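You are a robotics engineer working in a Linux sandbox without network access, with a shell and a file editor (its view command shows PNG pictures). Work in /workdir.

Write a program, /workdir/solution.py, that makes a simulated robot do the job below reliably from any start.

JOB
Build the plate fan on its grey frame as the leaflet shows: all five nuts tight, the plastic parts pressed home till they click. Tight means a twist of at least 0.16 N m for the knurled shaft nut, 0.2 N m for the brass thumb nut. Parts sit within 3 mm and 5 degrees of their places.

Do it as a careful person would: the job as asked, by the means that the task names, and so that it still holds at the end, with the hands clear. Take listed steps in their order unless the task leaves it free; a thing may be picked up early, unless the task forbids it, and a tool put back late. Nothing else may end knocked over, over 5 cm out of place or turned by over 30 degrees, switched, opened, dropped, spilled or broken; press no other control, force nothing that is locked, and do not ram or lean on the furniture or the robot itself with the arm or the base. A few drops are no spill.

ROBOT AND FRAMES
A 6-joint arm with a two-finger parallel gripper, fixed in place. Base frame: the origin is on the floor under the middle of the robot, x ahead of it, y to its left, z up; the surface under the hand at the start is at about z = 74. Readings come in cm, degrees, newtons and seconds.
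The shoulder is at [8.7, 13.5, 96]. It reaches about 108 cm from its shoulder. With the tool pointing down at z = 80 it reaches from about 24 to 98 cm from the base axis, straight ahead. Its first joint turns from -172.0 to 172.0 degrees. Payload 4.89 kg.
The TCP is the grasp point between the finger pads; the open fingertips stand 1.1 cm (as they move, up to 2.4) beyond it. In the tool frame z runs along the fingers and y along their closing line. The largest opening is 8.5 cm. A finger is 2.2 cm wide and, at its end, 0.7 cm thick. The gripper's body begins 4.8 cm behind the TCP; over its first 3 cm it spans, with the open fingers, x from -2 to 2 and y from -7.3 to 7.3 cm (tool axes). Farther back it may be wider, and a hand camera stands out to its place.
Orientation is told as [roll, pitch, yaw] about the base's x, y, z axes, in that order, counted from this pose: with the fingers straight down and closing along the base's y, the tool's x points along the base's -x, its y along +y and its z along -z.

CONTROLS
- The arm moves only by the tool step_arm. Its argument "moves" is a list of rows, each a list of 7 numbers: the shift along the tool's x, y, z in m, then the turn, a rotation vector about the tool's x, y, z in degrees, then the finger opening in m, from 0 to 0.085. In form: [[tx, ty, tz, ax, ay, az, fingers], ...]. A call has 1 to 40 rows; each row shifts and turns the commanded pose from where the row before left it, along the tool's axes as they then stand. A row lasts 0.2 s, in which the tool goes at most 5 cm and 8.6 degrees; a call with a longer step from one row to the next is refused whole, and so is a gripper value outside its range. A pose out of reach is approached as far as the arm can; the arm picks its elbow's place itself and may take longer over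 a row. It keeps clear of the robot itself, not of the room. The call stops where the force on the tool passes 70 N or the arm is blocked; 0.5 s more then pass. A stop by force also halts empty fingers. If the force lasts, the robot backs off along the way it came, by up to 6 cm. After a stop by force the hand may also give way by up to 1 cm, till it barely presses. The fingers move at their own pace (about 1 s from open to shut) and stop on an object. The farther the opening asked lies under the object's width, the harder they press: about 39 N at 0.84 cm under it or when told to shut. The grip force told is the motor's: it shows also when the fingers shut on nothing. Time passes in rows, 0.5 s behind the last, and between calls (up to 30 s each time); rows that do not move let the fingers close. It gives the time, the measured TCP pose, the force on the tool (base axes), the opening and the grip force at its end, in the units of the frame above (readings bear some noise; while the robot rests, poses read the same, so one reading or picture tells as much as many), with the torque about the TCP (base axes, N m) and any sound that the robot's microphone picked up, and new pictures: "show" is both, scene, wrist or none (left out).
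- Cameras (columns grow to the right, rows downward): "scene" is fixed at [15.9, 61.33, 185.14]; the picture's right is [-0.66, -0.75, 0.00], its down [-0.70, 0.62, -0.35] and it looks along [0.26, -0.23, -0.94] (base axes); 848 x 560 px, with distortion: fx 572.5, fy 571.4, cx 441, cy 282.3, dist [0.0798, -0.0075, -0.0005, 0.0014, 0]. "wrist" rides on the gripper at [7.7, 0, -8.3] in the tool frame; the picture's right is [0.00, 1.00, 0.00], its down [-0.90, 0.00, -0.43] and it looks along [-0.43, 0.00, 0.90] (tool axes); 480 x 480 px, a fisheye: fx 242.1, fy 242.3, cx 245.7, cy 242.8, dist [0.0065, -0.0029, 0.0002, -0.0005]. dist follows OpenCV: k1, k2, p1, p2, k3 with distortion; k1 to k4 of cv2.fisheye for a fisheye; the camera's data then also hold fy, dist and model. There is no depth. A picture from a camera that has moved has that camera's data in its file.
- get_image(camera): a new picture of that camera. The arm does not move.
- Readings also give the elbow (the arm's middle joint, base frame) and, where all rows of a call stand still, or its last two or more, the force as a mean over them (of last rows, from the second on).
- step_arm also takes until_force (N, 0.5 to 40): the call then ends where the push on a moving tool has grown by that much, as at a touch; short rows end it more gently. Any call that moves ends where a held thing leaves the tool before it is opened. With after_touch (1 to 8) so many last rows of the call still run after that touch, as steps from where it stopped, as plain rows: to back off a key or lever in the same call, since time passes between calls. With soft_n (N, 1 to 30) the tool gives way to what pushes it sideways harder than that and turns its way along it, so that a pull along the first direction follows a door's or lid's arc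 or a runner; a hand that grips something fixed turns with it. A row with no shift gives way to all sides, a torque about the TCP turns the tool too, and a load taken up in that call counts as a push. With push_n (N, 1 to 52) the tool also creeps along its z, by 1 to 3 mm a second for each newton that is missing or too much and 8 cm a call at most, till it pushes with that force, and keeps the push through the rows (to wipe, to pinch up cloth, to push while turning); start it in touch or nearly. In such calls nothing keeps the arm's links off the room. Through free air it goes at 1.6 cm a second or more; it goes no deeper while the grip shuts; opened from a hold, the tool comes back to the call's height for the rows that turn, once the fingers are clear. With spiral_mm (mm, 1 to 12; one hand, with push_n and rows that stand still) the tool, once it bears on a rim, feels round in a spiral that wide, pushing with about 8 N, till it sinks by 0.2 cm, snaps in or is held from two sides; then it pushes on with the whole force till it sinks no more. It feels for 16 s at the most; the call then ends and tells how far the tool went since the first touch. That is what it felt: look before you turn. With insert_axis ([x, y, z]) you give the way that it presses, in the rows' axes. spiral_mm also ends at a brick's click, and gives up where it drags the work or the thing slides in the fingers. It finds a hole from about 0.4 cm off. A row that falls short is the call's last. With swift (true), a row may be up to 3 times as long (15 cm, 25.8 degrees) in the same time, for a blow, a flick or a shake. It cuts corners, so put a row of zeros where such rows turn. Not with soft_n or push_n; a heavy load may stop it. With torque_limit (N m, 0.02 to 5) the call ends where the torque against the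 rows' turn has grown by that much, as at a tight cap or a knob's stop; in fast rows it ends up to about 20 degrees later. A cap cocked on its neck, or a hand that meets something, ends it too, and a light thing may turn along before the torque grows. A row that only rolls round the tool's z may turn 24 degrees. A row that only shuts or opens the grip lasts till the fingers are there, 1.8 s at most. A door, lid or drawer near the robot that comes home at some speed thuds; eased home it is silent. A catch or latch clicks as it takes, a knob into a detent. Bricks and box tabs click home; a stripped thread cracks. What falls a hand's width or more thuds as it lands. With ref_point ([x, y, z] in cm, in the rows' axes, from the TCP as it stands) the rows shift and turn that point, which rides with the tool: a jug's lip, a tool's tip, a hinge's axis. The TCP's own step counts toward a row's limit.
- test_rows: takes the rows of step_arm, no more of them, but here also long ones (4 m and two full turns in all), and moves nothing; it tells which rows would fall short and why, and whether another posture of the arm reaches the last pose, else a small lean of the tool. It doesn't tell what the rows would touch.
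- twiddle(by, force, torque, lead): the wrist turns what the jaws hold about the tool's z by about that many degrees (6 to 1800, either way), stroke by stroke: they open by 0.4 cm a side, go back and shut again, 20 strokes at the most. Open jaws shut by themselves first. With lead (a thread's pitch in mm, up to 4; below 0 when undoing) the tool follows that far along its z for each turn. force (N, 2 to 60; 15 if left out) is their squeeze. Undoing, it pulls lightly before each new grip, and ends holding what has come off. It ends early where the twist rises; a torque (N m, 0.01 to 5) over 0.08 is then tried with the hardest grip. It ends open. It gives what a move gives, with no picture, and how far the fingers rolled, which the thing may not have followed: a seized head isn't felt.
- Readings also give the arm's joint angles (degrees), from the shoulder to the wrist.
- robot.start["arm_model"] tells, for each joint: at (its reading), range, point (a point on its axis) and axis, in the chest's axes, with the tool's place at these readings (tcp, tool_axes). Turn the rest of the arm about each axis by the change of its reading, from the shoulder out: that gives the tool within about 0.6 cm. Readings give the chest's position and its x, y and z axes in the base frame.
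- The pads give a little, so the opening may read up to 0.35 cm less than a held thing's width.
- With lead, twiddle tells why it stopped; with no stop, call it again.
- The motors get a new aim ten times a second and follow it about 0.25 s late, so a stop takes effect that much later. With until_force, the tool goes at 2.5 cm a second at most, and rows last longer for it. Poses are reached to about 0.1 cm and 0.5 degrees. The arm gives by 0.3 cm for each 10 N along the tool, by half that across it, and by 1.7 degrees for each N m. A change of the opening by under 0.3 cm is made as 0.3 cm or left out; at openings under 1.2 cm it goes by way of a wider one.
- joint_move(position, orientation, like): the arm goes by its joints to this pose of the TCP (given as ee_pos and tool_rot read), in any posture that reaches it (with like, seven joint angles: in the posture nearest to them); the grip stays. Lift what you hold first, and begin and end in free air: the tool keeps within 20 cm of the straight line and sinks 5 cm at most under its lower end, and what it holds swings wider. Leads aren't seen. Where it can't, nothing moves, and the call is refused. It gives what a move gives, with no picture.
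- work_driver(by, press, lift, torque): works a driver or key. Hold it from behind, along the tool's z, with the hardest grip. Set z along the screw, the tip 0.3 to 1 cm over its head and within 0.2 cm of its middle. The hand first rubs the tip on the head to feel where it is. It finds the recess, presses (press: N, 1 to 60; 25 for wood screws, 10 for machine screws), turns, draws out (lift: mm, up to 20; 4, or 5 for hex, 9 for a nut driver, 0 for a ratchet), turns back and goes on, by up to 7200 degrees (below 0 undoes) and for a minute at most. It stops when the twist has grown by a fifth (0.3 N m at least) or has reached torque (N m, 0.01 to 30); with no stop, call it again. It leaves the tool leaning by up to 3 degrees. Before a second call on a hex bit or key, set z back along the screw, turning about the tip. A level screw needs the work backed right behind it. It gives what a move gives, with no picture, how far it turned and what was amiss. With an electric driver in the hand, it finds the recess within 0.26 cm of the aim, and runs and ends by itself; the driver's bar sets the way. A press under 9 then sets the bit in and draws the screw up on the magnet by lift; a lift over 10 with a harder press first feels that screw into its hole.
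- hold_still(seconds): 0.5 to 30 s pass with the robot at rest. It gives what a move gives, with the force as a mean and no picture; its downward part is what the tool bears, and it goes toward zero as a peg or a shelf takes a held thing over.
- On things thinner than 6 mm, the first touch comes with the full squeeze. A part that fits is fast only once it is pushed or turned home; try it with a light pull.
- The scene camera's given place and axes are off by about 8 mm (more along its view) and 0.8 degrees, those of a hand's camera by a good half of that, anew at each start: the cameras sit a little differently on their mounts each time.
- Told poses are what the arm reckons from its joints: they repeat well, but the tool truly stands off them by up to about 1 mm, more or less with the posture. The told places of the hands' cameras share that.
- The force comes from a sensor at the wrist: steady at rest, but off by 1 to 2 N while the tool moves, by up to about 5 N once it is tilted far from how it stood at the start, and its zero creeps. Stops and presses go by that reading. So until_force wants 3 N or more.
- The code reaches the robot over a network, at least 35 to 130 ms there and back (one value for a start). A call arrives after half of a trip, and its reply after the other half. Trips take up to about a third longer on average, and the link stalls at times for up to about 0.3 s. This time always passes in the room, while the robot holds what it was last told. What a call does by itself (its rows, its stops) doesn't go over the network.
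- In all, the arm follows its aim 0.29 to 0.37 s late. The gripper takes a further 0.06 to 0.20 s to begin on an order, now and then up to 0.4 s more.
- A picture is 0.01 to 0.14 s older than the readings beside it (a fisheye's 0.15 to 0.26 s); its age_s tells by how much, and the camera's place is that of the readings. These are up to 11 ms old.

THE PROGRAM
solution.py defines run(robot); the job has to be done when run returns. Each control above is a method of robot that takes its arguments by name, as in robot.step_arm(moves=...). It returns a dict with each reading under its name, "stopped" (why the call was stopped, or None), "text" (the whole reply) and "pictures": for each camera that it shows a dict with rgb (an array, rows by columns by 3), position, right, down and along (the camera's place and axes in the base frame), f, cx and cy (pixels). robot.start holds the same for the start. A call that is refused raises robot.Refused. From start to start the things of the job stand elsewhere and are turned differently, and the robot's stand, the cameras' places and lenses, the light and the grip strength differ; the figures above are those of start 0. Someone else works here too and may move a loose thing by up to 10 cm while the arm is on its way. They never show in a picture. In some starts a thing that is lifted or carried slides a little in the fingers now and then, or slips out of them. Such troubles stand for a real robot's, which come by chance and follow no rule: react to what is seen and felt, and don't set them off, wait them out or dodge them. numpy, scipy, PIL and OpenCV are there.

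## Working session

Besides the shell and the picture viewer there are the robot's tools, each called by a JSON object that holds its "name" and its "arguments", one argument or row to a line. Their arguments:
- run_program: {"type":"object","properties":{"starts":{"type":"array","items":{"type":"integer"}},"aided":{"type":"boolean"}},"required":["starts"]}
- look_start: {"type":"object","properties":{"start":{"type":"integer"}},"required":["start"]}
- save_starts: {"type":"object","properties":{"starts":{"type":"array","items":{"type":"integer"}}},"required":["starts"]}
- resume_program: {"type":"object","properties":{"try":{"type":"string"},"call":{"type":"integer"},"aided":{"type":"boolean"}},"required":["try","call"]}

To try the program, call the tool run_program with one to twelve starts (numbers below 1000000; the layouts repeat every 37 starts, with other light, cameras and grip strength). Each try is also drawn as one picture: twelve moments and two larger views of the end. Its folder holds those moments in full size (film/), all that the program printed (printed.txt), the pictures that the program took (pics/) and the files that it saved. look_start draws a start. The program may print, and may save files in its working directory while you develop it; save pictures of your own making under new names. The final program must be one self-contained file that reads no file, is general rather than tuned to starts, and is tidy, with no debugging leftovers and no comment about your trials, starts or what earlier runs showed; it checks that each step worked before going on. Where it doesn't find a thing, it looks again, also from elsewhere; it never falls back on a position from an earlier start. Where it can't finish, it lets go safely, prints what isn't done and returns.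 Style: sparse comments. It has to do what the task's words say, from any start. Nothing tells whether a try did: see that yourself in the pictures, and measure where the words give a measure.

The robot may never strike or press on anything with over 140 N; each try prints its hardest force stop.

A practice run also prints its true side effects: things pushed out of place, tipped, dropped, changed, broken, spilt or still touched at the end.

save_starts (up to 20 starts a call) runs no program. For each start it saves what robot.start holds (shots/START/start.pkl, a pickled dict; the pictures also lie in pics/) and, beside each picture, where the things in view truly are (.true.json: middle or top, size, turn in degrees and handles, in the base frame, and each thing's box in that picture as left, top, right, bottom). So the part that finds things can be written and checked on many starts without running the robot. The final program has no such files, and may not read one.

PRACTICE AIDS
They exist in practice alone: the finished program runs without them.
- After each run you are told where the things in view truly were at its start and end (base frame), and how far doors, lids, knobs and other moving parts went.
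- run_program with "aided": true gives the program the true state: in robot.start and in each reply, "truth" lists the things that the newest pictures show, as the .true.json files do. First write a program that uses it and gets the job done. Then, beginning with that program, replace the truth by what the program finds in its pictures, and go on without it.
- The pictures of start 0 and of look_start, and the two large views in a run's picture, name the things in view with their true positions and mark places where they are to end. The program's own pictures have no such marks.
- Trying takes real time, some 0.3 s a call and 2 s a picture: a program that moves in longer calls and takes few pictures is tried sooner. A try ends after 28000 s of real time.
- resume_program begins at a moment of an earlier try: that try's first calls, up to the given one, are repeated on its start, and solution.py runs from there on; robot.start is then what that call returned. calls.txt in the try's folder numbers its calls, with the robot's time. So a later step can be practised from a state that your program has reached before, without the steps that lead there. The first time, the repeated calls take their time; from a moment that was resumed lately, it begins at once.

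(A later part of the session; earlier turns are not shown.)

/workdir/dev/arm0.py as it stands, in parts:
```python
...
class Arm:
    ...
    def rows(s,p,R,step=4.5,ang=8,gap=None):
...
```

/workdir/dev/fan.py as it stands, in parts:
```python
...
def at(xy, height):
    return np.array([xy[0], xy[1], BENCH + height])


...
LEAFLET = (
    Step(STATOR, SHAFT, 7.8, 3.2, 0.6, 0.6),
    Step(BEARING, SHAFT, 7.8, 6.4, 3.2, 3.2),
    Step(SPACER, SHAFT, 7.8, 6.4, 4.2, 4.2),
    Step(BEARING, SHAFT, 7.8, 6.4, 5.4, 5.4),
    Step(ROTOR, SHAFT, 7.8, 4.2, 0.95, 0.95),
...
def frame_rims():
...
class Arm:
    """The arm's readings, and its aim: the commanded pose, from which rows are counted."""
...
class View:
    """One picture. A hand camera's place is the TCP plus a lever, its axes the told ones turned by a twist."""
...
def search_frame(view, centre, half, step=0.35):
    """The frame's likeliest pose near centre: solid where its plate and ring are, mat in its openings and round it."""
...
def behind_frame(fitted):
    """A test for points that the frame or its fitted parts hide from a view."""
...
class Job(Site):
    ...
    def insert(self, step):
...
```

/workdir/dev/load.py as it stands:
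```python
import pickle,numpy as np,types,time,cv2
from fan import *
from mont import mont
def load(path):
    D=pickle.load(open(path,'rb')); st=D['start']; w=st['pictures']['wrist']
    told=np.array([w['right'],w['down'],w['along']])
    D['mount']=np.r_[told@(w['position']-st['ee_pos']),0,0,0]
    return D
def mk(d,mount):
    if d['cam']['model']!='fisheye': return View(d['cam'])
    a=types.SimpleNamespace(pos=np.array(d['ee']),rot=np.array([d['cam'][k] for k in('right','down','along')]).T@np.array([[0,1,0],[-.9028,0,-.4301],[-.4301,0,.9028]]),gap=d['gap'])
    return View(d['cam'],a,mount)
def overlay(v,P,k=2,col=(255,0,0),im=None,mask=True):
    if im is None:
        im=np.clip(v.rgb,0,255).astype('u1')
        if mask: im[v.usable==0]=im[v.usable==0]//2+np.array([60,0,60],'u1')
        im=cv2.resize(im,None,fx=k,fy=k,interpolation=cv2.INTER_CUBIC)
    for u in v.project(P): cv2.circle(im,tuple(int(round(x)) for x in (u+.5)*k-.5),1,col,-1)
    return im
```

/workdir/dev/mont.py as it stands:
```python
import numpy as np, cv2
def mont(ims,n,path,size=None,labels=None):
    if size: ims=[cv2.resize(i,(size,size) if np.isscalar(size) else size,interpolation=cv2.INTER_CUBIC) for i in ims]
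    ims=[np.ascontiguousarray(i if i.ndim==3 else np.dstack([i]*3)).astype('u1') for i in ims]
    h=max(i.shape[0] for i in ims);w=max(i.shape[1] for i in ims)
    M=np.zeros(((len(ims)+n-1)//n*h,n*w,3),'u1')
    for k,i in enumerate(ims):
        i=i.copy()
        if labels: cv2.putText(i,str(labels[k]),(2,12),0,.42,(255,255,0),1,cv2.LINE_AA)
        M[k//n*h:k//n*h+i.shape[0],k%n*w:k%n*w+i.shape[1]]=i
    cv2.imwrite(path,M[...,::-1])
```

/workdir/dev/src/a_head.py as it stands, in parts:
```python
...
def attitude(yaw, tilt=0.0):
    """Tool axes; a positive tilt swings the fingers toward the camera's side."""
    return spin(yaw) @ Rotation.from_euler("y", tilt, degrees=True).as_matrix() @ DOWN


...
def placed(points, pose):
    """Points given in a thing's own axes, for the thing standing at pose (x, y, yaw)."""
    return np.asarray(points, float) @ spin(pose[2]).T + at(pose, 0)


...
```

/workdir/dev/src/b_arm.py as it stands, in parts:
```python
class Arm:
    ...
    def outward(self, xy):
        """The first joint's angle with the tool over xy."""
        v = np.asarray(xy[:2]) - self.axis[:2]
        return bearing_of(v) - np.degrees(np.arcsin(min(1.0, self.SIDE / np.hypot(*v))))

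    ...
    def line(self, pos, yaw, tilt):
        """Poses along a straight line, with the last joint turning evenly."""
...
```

```bash
cd /workdir/runs; grep -v -E "fit_part|insert|slide.*-> 0 " 014_start0/events.txt | sed 's/view //; s/@([^)]*)//' | cut -c1-125 | awk '!/locate/' | tail -n +2 | head -90
```

```text
15 calibrate -> None (-0.12 -3.52 -10.46 -0.51 0.20 0.19)(52.36 41.98 270.34)
40 survey 16 36 -> None 
57 grasp stator (67.79 27.56 0.00) -> True gap 5.12 yaw 13 tilt -0 (0.05 0.00 3.02)
59 fit_frame -> ((52.36 41.97 270.40 0.00) 0.96 584) d(0.01 -0.01 0.06)
69 lower stator -> True foot 0.62 F [0.2, 0.2, 3.9]
71 DONE stator real 188s cpu 40s
84 grasp bearing (35.01 18.54 0.00) -> True gap 3.15 yaw 60 tilt -0 (0.03 0.00 2.55)
86 fit_frame -> ((52.36 41.99 270.36 0.00) 0.96 606) d(-0.00 0.03 -0.05)
94 lower bearing -> True foot 3.16 F [-0.7, 0.5, 5.7]
96 DONE bearing real 253s cpu 44s
109 grasp spacer (41.46 57.70 0.00) -> True gap 1.89 yaw 47 tilt 0 (-0.00 0.00 2.64)
111 fit_frame -> ((52.36 42.01 270.37 0.00) 0.96 603) d(-0.01 0.02 0.01)
123 lower spacer -> True foot 4.19 F [-1.2, -0.1, 5.9]
125 DONE spacer real 315s cpu 48s
141 grasp bearing (32.37 67.22 0.00) -> True gap 3.19 yaw 138 tilt 0 (-0.01 -0.00 2.51)
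143 fit_frame -> ((52.36 41.98 270.35 0.00) 0.97 610) d(0.00 -0.03 -0.02)
148 slide -> 1 
153 lower bearing -> True foot 5.40 F [-1.1, -0.2, 5.4]
155 DONE bearing real 364s cpu 53s
170 grasp rotor (40.80 3.68 0.00) -> True gap 4.2 yaw -26 tilt 0 (0.01 -0.00 5.67)
172 fit_frame -> ((52.36 41.97 270.33 0.00) 0.97 575) d(-0.00 -0.01 -0.02)
188 lower rotor -> True foot 0.89 F [-0.7, 0.7, 4.0]
190 DONE rotor real 410s cpu 57s
205 grasp shaft nut (35.82 23.81 0.00) -> True gap 2.73 yaw 58 tilt 0 (0.00 0.00 2.63)
207 fit_frame -> ((52.37 41.98 270.40 0.00) 0.96 559) d(0.02 0.02 0.06)
217 lower shaft nut -> True foot 7.19 F [-5.4, -0.3, 5.5]
223 feel_top shaft nut -> 6.39 
223 tighten shaft nut -> None 
224 DONE shaft nut real 657s cpu 61s
237 grasp impeller (57.30 14.23 0.00) -> True gap 5.21 yaw 1 tilt 0 (-0.00 0.00 4.59)
239 fit_frame -> ((52.39 41.93 270.33 0.00) 0.97 338) d(0.02 -0.05 -0.07)
251 lower impeller -> True foot 3.62 F [-1.6, 0.1, 5.5]
255 feel_top impeller -> 3.62 
260 press impeller -> None F [-5.7, -1.2, 23.2] h 8.80 snap
261 DONE impeller real 726s cpu 66s
275 grasp nose cap (65.00 -6.74 0.00) -> True gap 5.17 yaw -20 tilt 0 (-0.02 -0.00 2.35)
277 fit_frame -> ((52.38 41.92 270.33 0.00) 0.96 491) d(-0.01 -0.01 0.00)
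287 lower nose cap -> True foot 6.84 F [-1.0, 0.4, 4.9]
291 feel_top nose cap -> 6.75 
294 press nose cap -> None F [-3.0, -0.7, 16.7] h 11.00 snap
295 DONE nose cap real 786s cpu 72s
308 grasp terminal block (38.05 10.87 0.67) -> True gap 1.81 yaw 1 tilt 0 (0.01 -0.00 3.36)
310 fit_frame -> ((52.37 41.94 270.33 0.00) 0.98 454) d(-0.01 0.02 -0.00)
320 lower terminal block -> True foot 1.01 F [-1.8, 0.2, 5.9]
324 feel_top terminal block -> 0.98 
328 press terminal block -> None F [-5.0, -0.7, 20.1] h 5.42 snap
329 DONE terminal block real 845s cpu 77s
342 grasp capacitor (34.29 30.08 165.97) -> True gap 1.99 yaw 166 tilt -0 (0.03 0.00 3.45)
344 fit_frame -> ((52.37 41.93 270.31 0.00) 0.95 447) d(0.00 -0.01 -0.02)
360 lower capacitor -> True foot 0.98 F [-1.4, 0.6, 5.0]
364 feel_top capacitor -> 1.03 
368 press capacitor -> None F [-5.8, -0.4, 20.2] h 5.83 snap
369 DONE capacitor real 912s cpu 81s
381 grasp cover (51.23 -5.22 45.58) -> True gap 5.44 yaw -45 tilt 0 (-0.07 -0.00 3.93)
383 fit_frame -> ((52.38 41.94 270.31 0.00) 0.94 405) d(0.01 0.02 -0.00)
390 lower cover -> True foot 0.51 F [-0.7, 0.3, 3.6]
394 feel_top cover -> 0.51 
399 press cover -> None F [-6.0, -1.4, 23.3] h 6.60 snap
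400 DONE cover real 968s cpu 84s
414 grasp sleeve (35.64 57.77 0.00) -> True gap 1.55 yaw 171 tilt -0 (0.04 0.00 3.82)
416 fit_frame -> ((52.38 41.94 270.35 0.00) 0.97 417) d(-0.00 -0.00 0.04)
427 lower sleeve -> True foot 5.61 F [-1.4, 0.4, 5.7]
429 DONE sleeve real 1012s cpu 84s
441 grasp sleeve (31.18 48.23 0.00) -> True gap 1.55 yaw 158 tilt -0 (0.02 -0.00 3.93)
443 fit_frame -> ((52.37 41.93 270.31 0.00) 0.93 391) d(-0.01 -0.01 -0.04)
451 lower sleeve -> True foot 5.59 F [-1.3, 0.1, 5.9]
453 DONE sleeve real 1052s cpu 85s
467 grasp sleeve (39.33 64.74 0.00) -> True gap 1.6 yaw 52 tilt 0 (0.06 -0.00 3.87)
469 fit_frame -> ((52.37 41.94 270.35 0.00) 0.93 388) d(0.00 0.01 0.04)
477 lower sleeve -> True foot 5.67 F [-1.6, 0.4, 6.3]
479 DONE sleeve real 1085s cpu 86s
492 grasp sleeve (34.09 43.97 0.00) -> True gap 1.6 yaw 63 tilt -0 (-0.00 -0.00 3.85)
494 fit_frame -> ((52.38 41.94 270.34 0.00) 0.93 378) d(0.01 -0.00 -0.00)
501 lower sleeve -> True foot 5.58 F [-1.2, 0.0, 4.8]
503 DONE sleeve real 1118s cpu 87s
506 fit_frame -> ((52.37 41.91 270.34 0.00) 0.91 360) d(-0.01 -0.03 -0.00)
521 grasp guard (59.48 66.23 89.12) -> True gap 3.59 yaw 42 tilt 0 (-0.01 -0.00 6.34)
528 lower guard -> True foot 6.02 F [-0.6, 0.0, 3.4]
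530 DONE guard real 1156s cpu 87s
546 grasp thumb nut (34.28 81.58 0.00) -> True gap 2.44 yaw 62 tilt 0 (0.02 0.00 2.66)
548 fit_frame -> ((52.38 41.92 270.34 0.00) 0.87 55) d(0.01 0.01 -0.00)
550 fit_frame -> ((52.41 41.91 270.30 0.00) 0.84 57) d(0.04 -0.00 -0.05)
552 fit_frame -> ((52.38 41.92 270.42 0.00) 0.84 66) d(0.01 0.01 0.07)
571 find_frame RAISED Failed('the frame was not found')
577 put_down (34.28 81.58 0.00) -> None 
```

```bash
cd /workdir/runs; tail -8 014_start2/events.txt | cut -c1-150; tail -8 014_start2/log.txt | cut -c1-420
```

```text
179 locate spacer -> (28.90 13.47 0.00) 
187 grasp spacer (28.90 13.47 0.00) -> False gap 3.44 yaw 160 tilt 0 
190 fit_part spacer d(-0.00 -0.01 0.00) 1.00
190 locate spacer -> (28.90 13.45 0.00) 
198 grasp spacer (28.90 13.45 0.00) -> False gap 3.44 yaw 160 tilt 0 
201 fit_part spacer d(0.01 -0.02 0.00) 1.00
201 locate spacer -> (28.91 13.43 0.00) 
209 grasp spacer (28.91 13.43 0.00) -> False gap 3.44 yaw -160 tilt 0 
204 step 23 {'until_force': 6} p[28.87, 13.48, 5.73] r[0.2, 0.3, -159.9] F[0.3, -0.5, 1.2] M[0.07, 0.04, 0.04] g3.44/0.0 | out of reach, approached as far as the arm can: row 23 (row 23: the arm would meet the robot's body; short by 0.5 cm and 0.0 degrees) | joints allow a turn about the tool's z of: [10.0, -330.0]
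205 step 4  p[28.88, 13.48, 5.74] r[0.2, 0.3, -159.9] F[0.0, -0.3, 1.1] M[0.05, 0.0, 0.03] g3.44/0.1 | out of reach, approached as far as the arm can: row 1 (row 1: the arm would meet the robot's body; short by 0.8 cm and 0.0 degrees) | joints allow a turn about the tool's z of: [10.0, -330.0]
206 step 4  p[28.88, 13.48, 5.74] r[0.2, 0.3, -159.9] F[0.3, -0.2, 1.0] M[0.02, 0.05, 0.03] g3.44/0.1 | out of reach, approached as far as the arm can: row 1 (row 1: the arm would meet the robot's body; short by 0.8 cm and 0.0 degrees) | joints allow a turn about the tool's z of: [10.0, -330.0]
207 step 4  p[28.88, 13.48, 5.74] r[0.2, 0.3, -159.9] F[0.3, -0.4, 1.0] M[0.07, 0.05, 0.03] g3.44/0.1 | out of reach, approached as far as the arm can: row 1 (row 1: the arm would meet the robot's body; short by 0.8 cm and 0.0 degrees) | joints allow a turn about the tool's z of: [10.0, -330.0]
208 step 4  p[28.88, 13.48, 5.74] r[0.2, 0.3, -159.9] F[0.6, -0.6, 1.0] M[0.09, 0.09, 0.03] g3.44/0.1 | out of reach, approached as far as the arm can: row 1 (row 1: the arm would meet the robot's body; short by 0.8 cm and 0.0 degrees) | joints allow a turn about the tool's z of: [10.0, -330.0]
209 step 4  p[28.88, 13.48, 5.74] r[0.2, 0.3, -159.9] F[0.5, -0.6, 1.1] M[0.08, 0.07, 0.04] g3.44/0.0 | out of reach, approached as far as the arm can: row 1 (row 1: the arm would meet the robot's body; short by 0.8 cm and 0.0 degrees) | joints allow a turn about the tool's z of: [10.0, -330.0]
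# 209 grasp spacer (28.91 13.43 0.00) -> False gap 3.44 yaw -160 tilt 0 
210 step 7  p[28.78, 13.5, 16.1] r[0.2, 0.4, -159.9] F[0.4, -0.9, 0.1] M[0.13, 0.05, -0.02] g3.44/0.0 | joints allow a turn about the tool's z of: [10.0, -330.0]
```

```bash
cd /workdir/dev; cat >> load.py <<'E'
import glob
def V(f):
    d=pickle.load(open(f,'rb')); a=types.SimpleNamespace(pos=d['ee'],rot=d['rot'],gap=d['gap']); v=View(d['cam'],a,d['mount']); v.d=d; return v
def P(run,pat=''): return [f for f in sorted(glob.glob(f'/workdir/runs/{run}/p[0-9]*.pkl')) if pat in f.split('/')[-1]]
E
cat > t1.py <<'E'
from load import *
ims=[]
for f in P('014_start0')[-8:]:
    v=V(f); print(f[-25:],v.d['n'])
    if 'measure' in f:
        R=frame_rims(); Q=placed(R[:,:3],v.d['frame']); h=behind_frame(LEAFLET[:v.d['n']])(v,Q,v.d['frame']); ims.append(overlay(v,Q[~h],k=1))
    if 'find' in f: print(search_frame(v,v.d['frame'],12,.3)); ims.append(overlay(v,np.zeros((1,3)),k=1))
mont(ims[:6],3,'a.png')
E
python3 t1.py; cat > ../solution.py <<'E'
import sys
sys.path.insert(0,'/workdir/dev')
def run(robot):
    from fan import Arm,np,at,attitude,Rotation,heading
    a=Arm(robot)
    def test(pos,yaw,tilt):
        poses=a.line(at(pos,18),yaw,tilt)[::-3][::-1]+[(pos,attitude(yaw,tilt))]; p,r=a.aim,a.aim_rot; rows=[]
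        for q,s in poses:
            rows.append([float(v) for v in (*(r.T@(q-p)/100),*Rotation.from_matrix(r.T@s).as_rotvec(degrees=True),.035)]); p,r=q,s
        return robot.test_rows(moves=rows)
    for xy in ((28.9,13.5),(26,13.5),(26,0),(28,-10),(28,25),(31,8)):
        o=a.outward(xy)
        print(xy,[''.join('.' if 'every row' in test(at(xy,2.6),o+d,t)['text'] else 'X' for d in range(-160,161,20)) for t in (0,15,30)])
    o=test(at((26,13.5),2.6),160,0); print(o.keys(),o['text'][:600])
    o=test(at((46,13.5),2.6),0,0); print(o.keys(),o['text'][:600])
E
```

```text
0/p0548_measure_frame.pkl 16
0/p0550_measure_frame.pkl 16
0/p0552_measure_frame.pkl 16
art0/p0555_find_frame.pkl 16
(0.43345242738723755, (np.float64(52.66859703485031), np.float64(41.61496134017687), 268))
art0/p0559_find_frame.pkl 16
(0.4301993250846863, (np.float64(52.66859703485031), np.float64(41.61496134017687), 268))
art0/p0563_find_frame.pkl 16
(0.43336713314056396, (np.float64(52.36859703485031), np.float64(41.914961340176866), 272))
art0/p0567_find_frame.pkl 16
(0.43312764167785645, (np.float64(52.66859703485031), np.float64(41.61496134017687), 268))
art0/p0571_find_frame.pkl 16
(0.4301178455352783, (np.float64(52.66859703485031), np.float64(41.61496134017687), 268))
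```

View /workdir/dev/a.png

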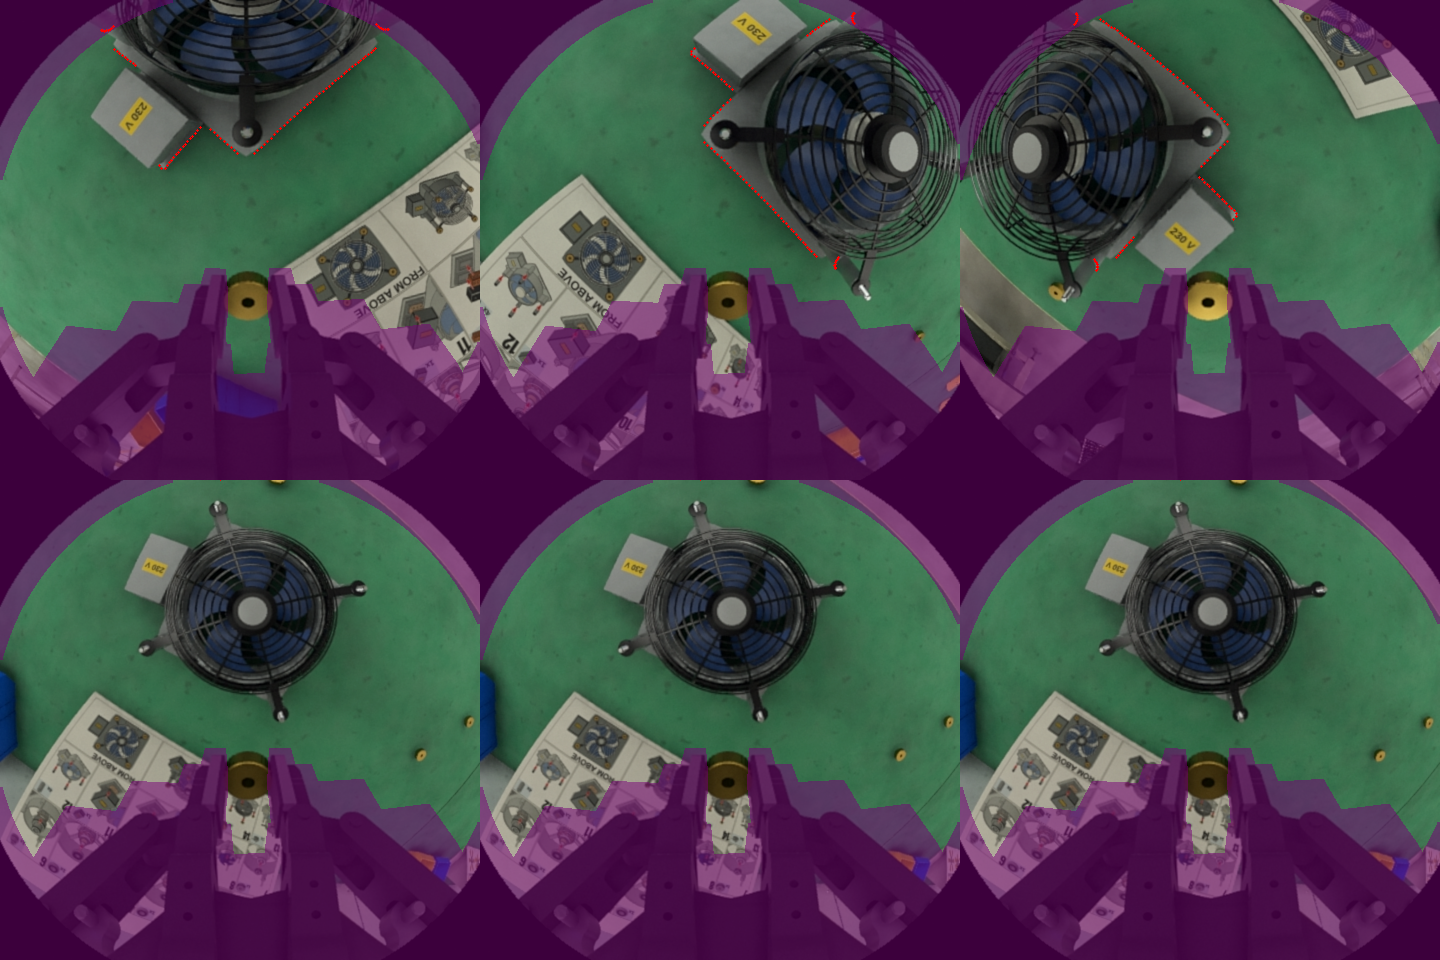

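{"name": "run_program", "arguments": {
  "starts": [2],
  "aided": true
}}

```text
start 2: the program ran to its end; ended at 19 s after 308 calls; force stops 0; side effects: none; picture: runs/015_start2/film.png
truly, at the start (base frame, cm): plate fan frame middle [55.3, 31.4, 79.5], turned -89.0 degrees; small stator middle [40.9, 5.6, 75.2], turned 173.0 degrees; sealed bearing middle [30.1, 58.4, 74.5], turned -120.0 degrees; sealed bearing middle [37.8, 47.4, 74.5], turned -75.0 degrees; brass spacer middle [28.9, 13.5, 74.6], turned -32.0 degrees; small rotor middle [59.6, -9.6, 76.9], turned -43.0 degrees; guard sleeve middle [35.2, 34.5, 75.8], turned 177.0 degrees; guard sleeve middle [37.2, 62.0, 75.8], turned 51.0 degrees; guard sleeve middle [31.1, 35.1, 75.8], turned 31.0 degrees; guard sleeve middle [36.4, 56.5, 75.8], turned -168.0 degrees; small wire guard middle [59.9, 58.3, 76.5], turned 68.0 degrees; knurled shaft nut middle [36.9, 15.4, 74.8], turned -28.0 degrees; blue impeller middle [57.1, 7.1, 75.6], turned -92.0 degrees; white nose cap middle [48.5, -8.1, 75.0], turned 151.0 degrees; terminal block middle [37.8, 24.9, 75.1], turned 105.0 degrees; small capacitor middle [30.4, 51.2, 75.3], turned -105.0 degrees
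truly, at the end (base frame, cm): plate fan frame middle [55.3, 31.4, 79.5], turned -89.0 degrees; small stator middle [40.9, 5.6, 75.2], turned 173.0 degrees; sealed bearing middle [30.1, 58.4, 74.5], turned -120.0 degrees; sealed bearing middle [37.8, 47.4, 74.5], turned -75.0 degrees; brass spacer middle [28.9, 13.5, 74.6], turned -32.0 degrees; small rotor middle [59.6, -9.6, 76.9], turned -43.0 degrees; guard sleeve middle [35.2, 34.5, 75.8], turned 177.0 degrees; guard sleeve middle [37.2, 62.0, 75.8], turned 51.0 degrees; guard sleeve middle [31.1, 35.1, 75.8], turned 31.0 degrees; guard sleeve middle [36.4, 56.5, 75.8], turned -168.0 degrees; small wire guard middle [59.9, 58.3, 76.5], turned 68.0 degrees; knurled shaft nut middle [36.9, 15.4, 74.8], turned -28.0 degrees; blue impeller middle [57.1, 7.1, 75.6], turned -92.0 degrees; white nose cap middle [48.5, -8.1, 75.0], turned 151.0 degrees; terminal block middle [37.8, 24.9, 75.1], turned 105.0 degrees; small capacitor middle [30.4, 51.2, 75.3], turned -105.0 degrees
(28.9, 13.5) ['XXXXXXXXXXXXXXXXX', 'XXXXX.........XXX', 'XXXXX..........XX']
(26, 13.5) ['XXXXXXXXXXXXXXXXX', 'XXXXXXX......XXXX', 'XXXXXX........XXX']
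(26, 0) ['XXXXXXXXXXXXXXXXX', 'XXXXXXXXXXXXXXXXX', 'XXXXXXX.......XXX']
(28, -10) ['XXXXXXXXXXXXXXXXX', 'XXXXXXX......XXXX', 'XXXXXX........XXX']
(28, 25) ['.................', 'XX...............', 'XXX.............X']
(31, 8) ['XXXXXXXXXXXXXXXXX', 'XXXXXX........XXX', 'XXXXX..........XX']
dict_keys(['stopped', 'text', 'would fall short', 'truth', 'pictures']) would fall short: row 9 (row 9: the arm would meet the robot's body; short by 6.8 cm and 0.0 degrees; another posture of the arm reaches the last pose)
dict_keys(['stopped', 'text', 'every row is in reach', 'truth', 'pictures']) every row is in reach
```

```bash
cd /workdir/dev; ls -la . src; wc -l src/*.py; cat src/a_head.py src/a_models.py
```

```text
.:
total 24700
drwxr-xr-x 4 agent agent     4096 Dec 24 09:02 .
drwxr-xr-x 7 agent agent     4096 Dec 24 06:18 ..
drwxr-xr-x 2 agent agent     4096 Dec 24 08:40 __pycache__
-rw-r--r-- 1 agent agent  1691039 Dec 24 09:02 a.png
-rw-r--r-- 1 agent agent     1370 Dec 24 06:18 arm0.py
-rw-r--r-- 1 agent agent  2692039 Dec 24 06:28 b.png
-rw-r--r-- 1 agent agent       39 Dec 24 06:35 build.sh
-rw-r--r-- 1 agent agent 20752191 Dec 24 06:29 cal0.pkl
-rw-r--r-- 1 agent agent     4812 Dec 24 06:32 dims.py
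-rw-r--r-- 1 agent agent     6694 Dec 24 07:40 exp1.py
-rw-r--r-- 1 agent agent    48618 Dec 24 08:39 fan.py
-rw-r--r-- 1 agent agent     1219 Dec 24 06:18 geo.py
-rw-r--r-- 1 agent agent     1253 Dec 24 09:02 load.py
-rw-r--r-- 1 agent agent     1117 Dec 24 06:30 meas.py
-rw-r--r-- 1 agent agent      630 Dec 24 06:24 mont.py
-rw-r--r-- 1 agent agent      938 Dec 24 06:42 mounts.pkl
-rw-r--r-- 1 agent agent      520 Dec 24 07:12 pv.py
-rw-r--r-- 1 agent agent     3696 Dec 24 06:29 sfm.py
-rw-r--r-- 1 agent agent      483 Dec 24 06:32 sfm_m.py
-rw-r--r-- 1 agent agent     1307 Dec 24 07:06 spy.py
drwxr-xr-x 2 agent agent     4096 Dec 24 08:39 src
-rw-r--r-- 1 agent agent      389 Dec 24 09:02 t1.py
-rw-r--r-- 1 agent agent      870 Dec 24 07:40 t_box.py
-rw-r--r-- 1 agent agent     1566 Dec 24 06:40 t_cal.py
-rw-r--r-- 1 agent agent     2265 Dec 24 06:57 t_det.py
-rw-r--r-- 1 agent agent     1473 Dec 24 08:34 t_slide.py
-rw-r--r-- 1 agent agent     3105 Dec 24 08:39 tracer.py

src:
total 68
drwxr-xr-x 2 agent agent  4096 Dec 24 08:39 .
drwxr-xr-x 4 agent agent  4096 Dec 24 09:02 ..
-rw-r--r-- 1 agent agent  1517 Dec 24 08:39 a_head.py
-rw-r--r-- 1 agent agent  8802 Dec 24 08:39 a_models.py
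-rw-r--r-- 1 agent agent  4509 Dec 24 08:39 b_arm.py
-rw-r--r-- 1 agent agent 15551 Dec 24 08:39 c_view.py
-rw-r--r-- 1 agent agent 10411 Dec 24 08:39 d_site.py
-rw-r--r-- 1 agent agent  7828 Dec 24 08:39 e_job.py
   58 src/a_head.py
  179 src/a_models.py
   98 src/b_arm.py
  310 src/c_view.py
  203 src/d_site.py
  196 src/e_job.py
 1044 total
"""Builds the plate fan on its frame. Lengths in cm, angles in degrees, heights over the bench."""
from dataclasses import dataclass

import cv2
import numpy as np
from scipy.ndimage import binary_fill_holes, distance_transform_edt
from scipy.optimize import least_squares
from scipy.spatial.transform import Rotation

BENCH = 74.0
SAFE = 13.0           # the frame and the parts all stand lower than this
DOWN = np.diag([-1.0, 1.0, -1.0])
UP = np.array([0.0, 0.0, 1.0])


class Failed(Exception):
    pass


def spin(yaw):
    return Rotation.from_euler("z", yaw, degrees=True).as_matrix()


def attitude(yaw, tilt=0.0):
    """Tool axes; a positive tilt swings the fingers toward the camera's side."""
    return spin(yaw) @ Rotation.from_euler("y", tilt, degrees=True).as_matrix() @ DOWN


def heading(angle):
    return np.array([np.cos(np.radians(angle)), np.sin(np.radians(angle))])


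def bearing_of(v):
    return np.degrees(np.arctan2(v[1], v[0]))


def wrap(angle, period=360.0):
    return (angle + period / 2) % period - period / 2


def at(xy, height):
    return np.array([xy[0], xy[1], BENCH + height])


def apart(a, b):
    return float(np.hypot(a[0] - b[0], a[1] - b[1]))


def placed(points, pose):
    """Points given in a thing's own axes, for the thing standing at pose (x, y, yaw)."""
    return np.asarray(points, float) @ spin(pose[2]).T + at(pose, 0)


def tip_length(gap):
    """How far the fingertips stand beyond the TCP."""
    return np.sqrt(5.75 ** 2 - (gap / 2 - 0.55) ** 2) - 3.33


MAT = (60, 112, 78)
STEEL, WHITE, BLACK, BRASS, BLUE = (140, 140, 140), (220, 215, 205), (14, 14, 14), (165, 125, 42), (45, 72, 130)
SHADE = (20, 36, 26)
PALE, WARM, COOL, DARK = (1.0, -0.3, 0.3), (1.0, 0.0, -0.5), (-0.3, -0.3, 1.0), (0.3, -1.0, 0.0)


@dataclass(frozen=True)
class Kind:
    name: str
    top: float        # height of the face that the camera measures
    face: tuple       # (half size, colour) from the outside in; a half size is a radius or (along, across)
    rims: tuple       # half sizes of the face's outer and inner edge
    tint: tuple       # colour direction in which the face differs from what lies round it
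    width: float      # between the fingers
    tips: float       # height of the fingertips when they hold it
    bulk: float       # radius of all of it

    @property
    def square(self):
        return isinstance(self.rims[0], tuple)

    @property
    def height(self):
        return 2.0 if self is CAP else self.top

    @property
    def period(self):
        """The turn after which it fits again; 0 for a round part."""
        return 180 if self.square else 90 if self is GUARD else 0


STATOR = Kind("stator", 2.38, ((2.5, (190, 180, 170)), (2.3, (130, 72, 38)), (1.52, WHITE), (1.0, SHADE)),
              (1.52, 1.0), (0.0, 0.5, 0.5), 5.1, 1.0, 2.6)
BEARING = Kind("bearing", 0.98, ((1.6, STEEL), (1.35, (58, 55, 57)), (0.88, STEEL), (0.6, SHADE)),
               (1.58, 0.62), PALE, 3.2, 0.2, 1.6)
SPACER = Kind("spacer", 1.13, ((0.93, BRASS), (0.62, SHADE)), (0.92, 0.62), WARM, 1.85, 0.25, 1.0)
ROTOR = Kind("rotor", 5.68, ((2.55, STEEL), (1.17, BLACK)), (2.1, 1.17), PALE, 4.15, 3.5, 3.1)
NUT = Kind("shaft nut", 1.5, ((1.35, STEEL), (0.39, BLACK)), (1.35, 0.39), PALE, 2.7, 0.3, 1.4)
IMPELLER = Kind("impeller", 3.2, ((6.2, (62, 88, 122)), (2.58, BLUE), (2.12, (20, 36, 40))),
                (2.58, 2.12), COOL, 5.15, 2.5, 7.5)
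CAP = Kind("nose cap", 1.3, ((2.6, WHITE),), (2.61,), PALE, 5.2, 0.3, 2.6)
CAPACITOR = Kind("capacitor", 2.52, (((1.8, 1.0), (52, 49, 50)),), ((1.8, 1.0),), DARK, 2.0, 1.0, 2.1)
BLOCK = Kind("terminal block", 2.19, (((1.5, 0.9), (200, 112, 50)), ((1.2, 0.25), (170, 140, 120))),
             ((1.5, 0.89),), WARM, 1.8, 0.9, 1.8)
COVER = Kind("cover", 3.85, (((2.7, 3.9), STEEL), ((1.5, 0.7), (190, 160, 40))), ((2.7, 3.9),), PALE, 5.4, 1.9, 4.8)
SLEEVE = Kind("sleeve", 3.56, ((0.8, STEEL), (0.32, BLACK)), (0.79, 0.32), PALE, 1.6, 1.5, 0.8)
GUARD = Kind("guard", 5.0, ((5.5, (34, 58, 42)), (2.1, (22, 22, 22)), (1.3, STEEL)), (1.3,), (0.4, 0.3, 0.3), 3.6, 4.05, 12.2)
THUMB = Kind("thumb nut", 1.5, ((1.2, BRASS), (0.3, BLACK)), (1.2, 0.3), WARM, 2.4, 0.3, 1.2)

# The frame's own axes: the origin under the shaft, x toward the terminal box.
SHAFT, BOX = (0.0, 0.0), (13.0, 0.0)
STUDS = ((8.0, 8.0), (-8.0, -8.0), (8.0, -8.0), (-8.0, 8.0))


@dataclass(frozen=True)
class Step:
    kind: Kind
    place: tuple
    clear: float          # heights of the part's foot: just over what it goes onto,
    snug: float           # where the close fit begins,
    rest: float           # where it comes to rest,
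    home: float           # and when it is pressed or screwed home
    pressed: bool = False
    pitch: float = 0.0    # mm
    twist: float = 0.0    # N m


LEAFLET = (
    Step(STATOR, SHAFT, 7.8, 3.2, 0.6, 0.6),
    Step(BEARING, SHAFT, 7.8, 6.4, 3.2, 3.2),
    Step(SPACER, SHAFT, 7.8, 6.4, 4.2, 4.2),
    Step(BEARING, SHAFT, 7.8, 6.4, 5.4, 5.4),
    Step(ROTOR, SHAFT, 7.8, 4.2, 0.95, 0.95),
    Step(NUT, SHAFT, 7.8, 7.8, 7.2, 6.45, pitch=1.25, twist=0.23),
    Step(IMPELLER, SHAFT, 8.0, 6.7, 3.65, 3.45, pressed=True),
    Step(CAP, SHAFT, 8.0, 8.0, 6.87, 6.7, pressed=True),
    Step(BLOCK, (13.0, -1.8), 1.5, 1.5, 1.0, 0.85, pressed=True),
    Step(CAPACITOR, (13.0, 1.8), 3.2, 1.5, 1.0, 0.85, pressed=True),
    Step(COVER, BOX, 3.6, 3.6, 0.55, 0.42, pressed=True),
    *(Step(SLEEVE, stud, 11.0, 11.0, 5.6, 5.6) for stud in STUDS),
    Step(GUARD, SHAFT, 7.8, 7.8, 6.0, 6.0),
    *(Step(THUMB, stud, 11.0, 11.0, 10.2, 9.55, pitch=1.0, twist=0.29) for stud in STUDS))


def rim(half, height, side, tint, centre=(0.0, 0.0), hole=False):
    """Edge points of a round or square face: x, y, z, outward normal, height of the side below, tint."""
    if isinstance(half, tuple):
        runs = []
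        for k, (nx, ny) in enumerate(((1, 0), (0, 1), (-1, 0), (0, -1))):
            out, run = half[k % 2], half[1 - k % 2]
            t = np.linspace(0.25 - run, run - 0.25, int(4 * run) + 5)
            runs.append(np.c_[nx * out - ny * t, ny * out + nx * t, 0 * t + nx, 0 * t + ny])
        xy, normal = np.hsplit(np.vstack(runs), 2)
    else:
        normal = heading(np.linspace(0, 360, int(12 * half) + 20, endpoint=False)).T
        xy = half * normal
    ones = np.ones((len(xy), 1))
    return np.hstack([xy + centre, height * ones, -normal if hole else normal, 0 * ones, side * ones, ones * tint])


def part_rims(kind):
    edges = [rim(half, kind.top, kind.top, kind.tint, hole=i > 0) for i, half in enumerate(kind.rims)]
    if kind is GUARD:
        lugs = np.vstack([rim(0.86, 3.55, 0.0, DARK, stud) for stud in STUDS])
        edges.append(lugs[np.hypot(lugs[:, 0], lugs[:, 1]) > 10.8])
    return np.vstack(edges)


def frame_rims():
    plate, tab = rim((10.0, 10.0), 0.4, 0.4, PALE), rim((3.1, 4.46), 0.35, 0.35, PALE, (13.1, 0.0))
    hub = rim(3.13, 0.55, 0.55, PALE)
    spokes = np.vstack([rim(half, 0.55, 0.55, PALE) for half in ((7.2, 0.52), (0.52, 7.2))])
    return np.vstack([
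        rim(8.35, 5.5, 5.0, PALE), rim(7.75, 5.5, 5.5, PALE, hole=True),
        plate[(np.abs(plate[:, :2]).min(1) < 9) & ((plate[:, 0] < 9.9) | (np.abs(plate[:, 1]) > 5))],
        tab[tab[:, 0] > 10.3], hub[np.abs(hub[:, :2]).min(1) > 0.8],
        spokes[(np.abs(spokes[:, :2]).max(1) > 3.4) & (np.abs(spokes[:, :2]).max(1) < 7.1)],
        rim((2.4, 3.6), 0.7, 0.3, (-0.4, -0.3, -0.3), BOX),
        *(rim(0.89, 5.5, 5.0, PALE, stud) for stud in STUDS)])


def frame_relief(x, y, fitted=()):
    """Height of the frame, with the parts of the fitted steps, at points in the frame's axes."""
    r = np.hypot(x, y)
    corner = np.hypot(np.abs(x) - 8, np.abs(y) - 8)
    rib = (np.abs(np.abs(x) - np.abs(y)) < 0.45) & (r > 8) & (r < 11)
    solids = [((np.maximum(np.abs(x), np.abs(y)) < 10) & (r > 7.75), 0.4),
              ((np.abs(x - 13.1) < 3.1) & (np.abs(y) < 4.45), 0.35),
              ((np.abs(x - 13) < 2.4) & (np.abs(y) < 3.6), 0.7),
              ((r < 3.13) | ((np.minimum(np.abs(x), np.abs(y)) < 0.5) & (r < 8)), 0.55),
              ((np.abs(r - 8.05) < 0.3) | (corner < 0.9) | rib, 5.5),
              (r < 1.0, 3.2), (r < 0.6, 7.8), (corner < 0.35, 11.0)]
    for step in fitted:
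        solids += part_solids(step.kind, x - step.place[0], y - step.place[1], step.home)
    return np.max([mask * height for mask, height in solids], axis=0)


def part_solids(kind, x, y, foot=0.0):
    r = np.hypot(x, y)
    if kind.square:
        return [((np.abs(x) < kind.rims[0][0]) & (np.abs(y) < kind.rims[0][1]), foot + kind.top)]
    if kind is GUARD:
        lugs = (np.abs(np.abs(x) - np.abs(y)) < 1.2) & (r < 12.2)
        return [(lugs | (r < 8.5), foot + 3.7), (r < 1.7, foot + 5.0)]
    if kind in (ROTOR, IMPELLER):
        return [(r < kind.bulk, foot + 2.55), (r < kind.width / 2, foot + kind.top)]
    return [(r < kind.bulk, foot + kind.height)]


def hand_boxes(gap):
    """The hand as boxes (low corner, high corner) in the tool's axes; the finger parts come first."""
    tip, inner = tip_length(gap), gap / 2
    fingers = [((-1.1, inner, tip - 1.8), (1.1, inner + 0.85, tip)),
               ((-1.4, inner, tip - 3.8), (1.4, inner + 1.5, tip - 1.8)),
               ((-2.0, inner - 0.2, tip - 5.8), (2.0, inner + 3.1, tip - 3.8)),
               ((-2.0, min(inner - 0.6, 1.0), -9.0), (2.0, max(inner + 3.1, 6.5), tip - 5.6))]
    mirrored = [((a[0], -b[1], a[2]), (b[0], -a[1], b[2])) for a, b in fingers]
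    return np.array(fingers + mirrored + [((-2.0, -4.0, -8.0), (2.0, 4.0, -4.8)), ((-3.8, -4.3, -15.0), (3.8, 4.3, -7.8)),
                                          ((3.0, -2.6, -13.0), (10.2, 2.6, -7.0)), ((-6.5, -6.5, -32.0), (6.5, 6.5, -15.0))])



def hand_points(gap):
    grid = np.indices((4, 4, 4)).reshape(3, -1).T / 3
    return np.array([low + grid * (high - low) for low, high in hand_boxes(gap)])


def local(points, pose):
    """Points of the room in the axes of a thing that stands at pose."""
    return (points - at(pose, 0)) @ spin(pose[2])


def lattice(centre, half, step):
    """A square of points on the bench: rows along x, columns along y."""
    ticks = np.arange(-int(half / step), int(half / step) + 1) * step
    x, y = np.meshgrid(ticks + centre[0], ticks + centre[1], indexing="ij")
    return np.dstack([x, y, 0 * x + BENCH])
```

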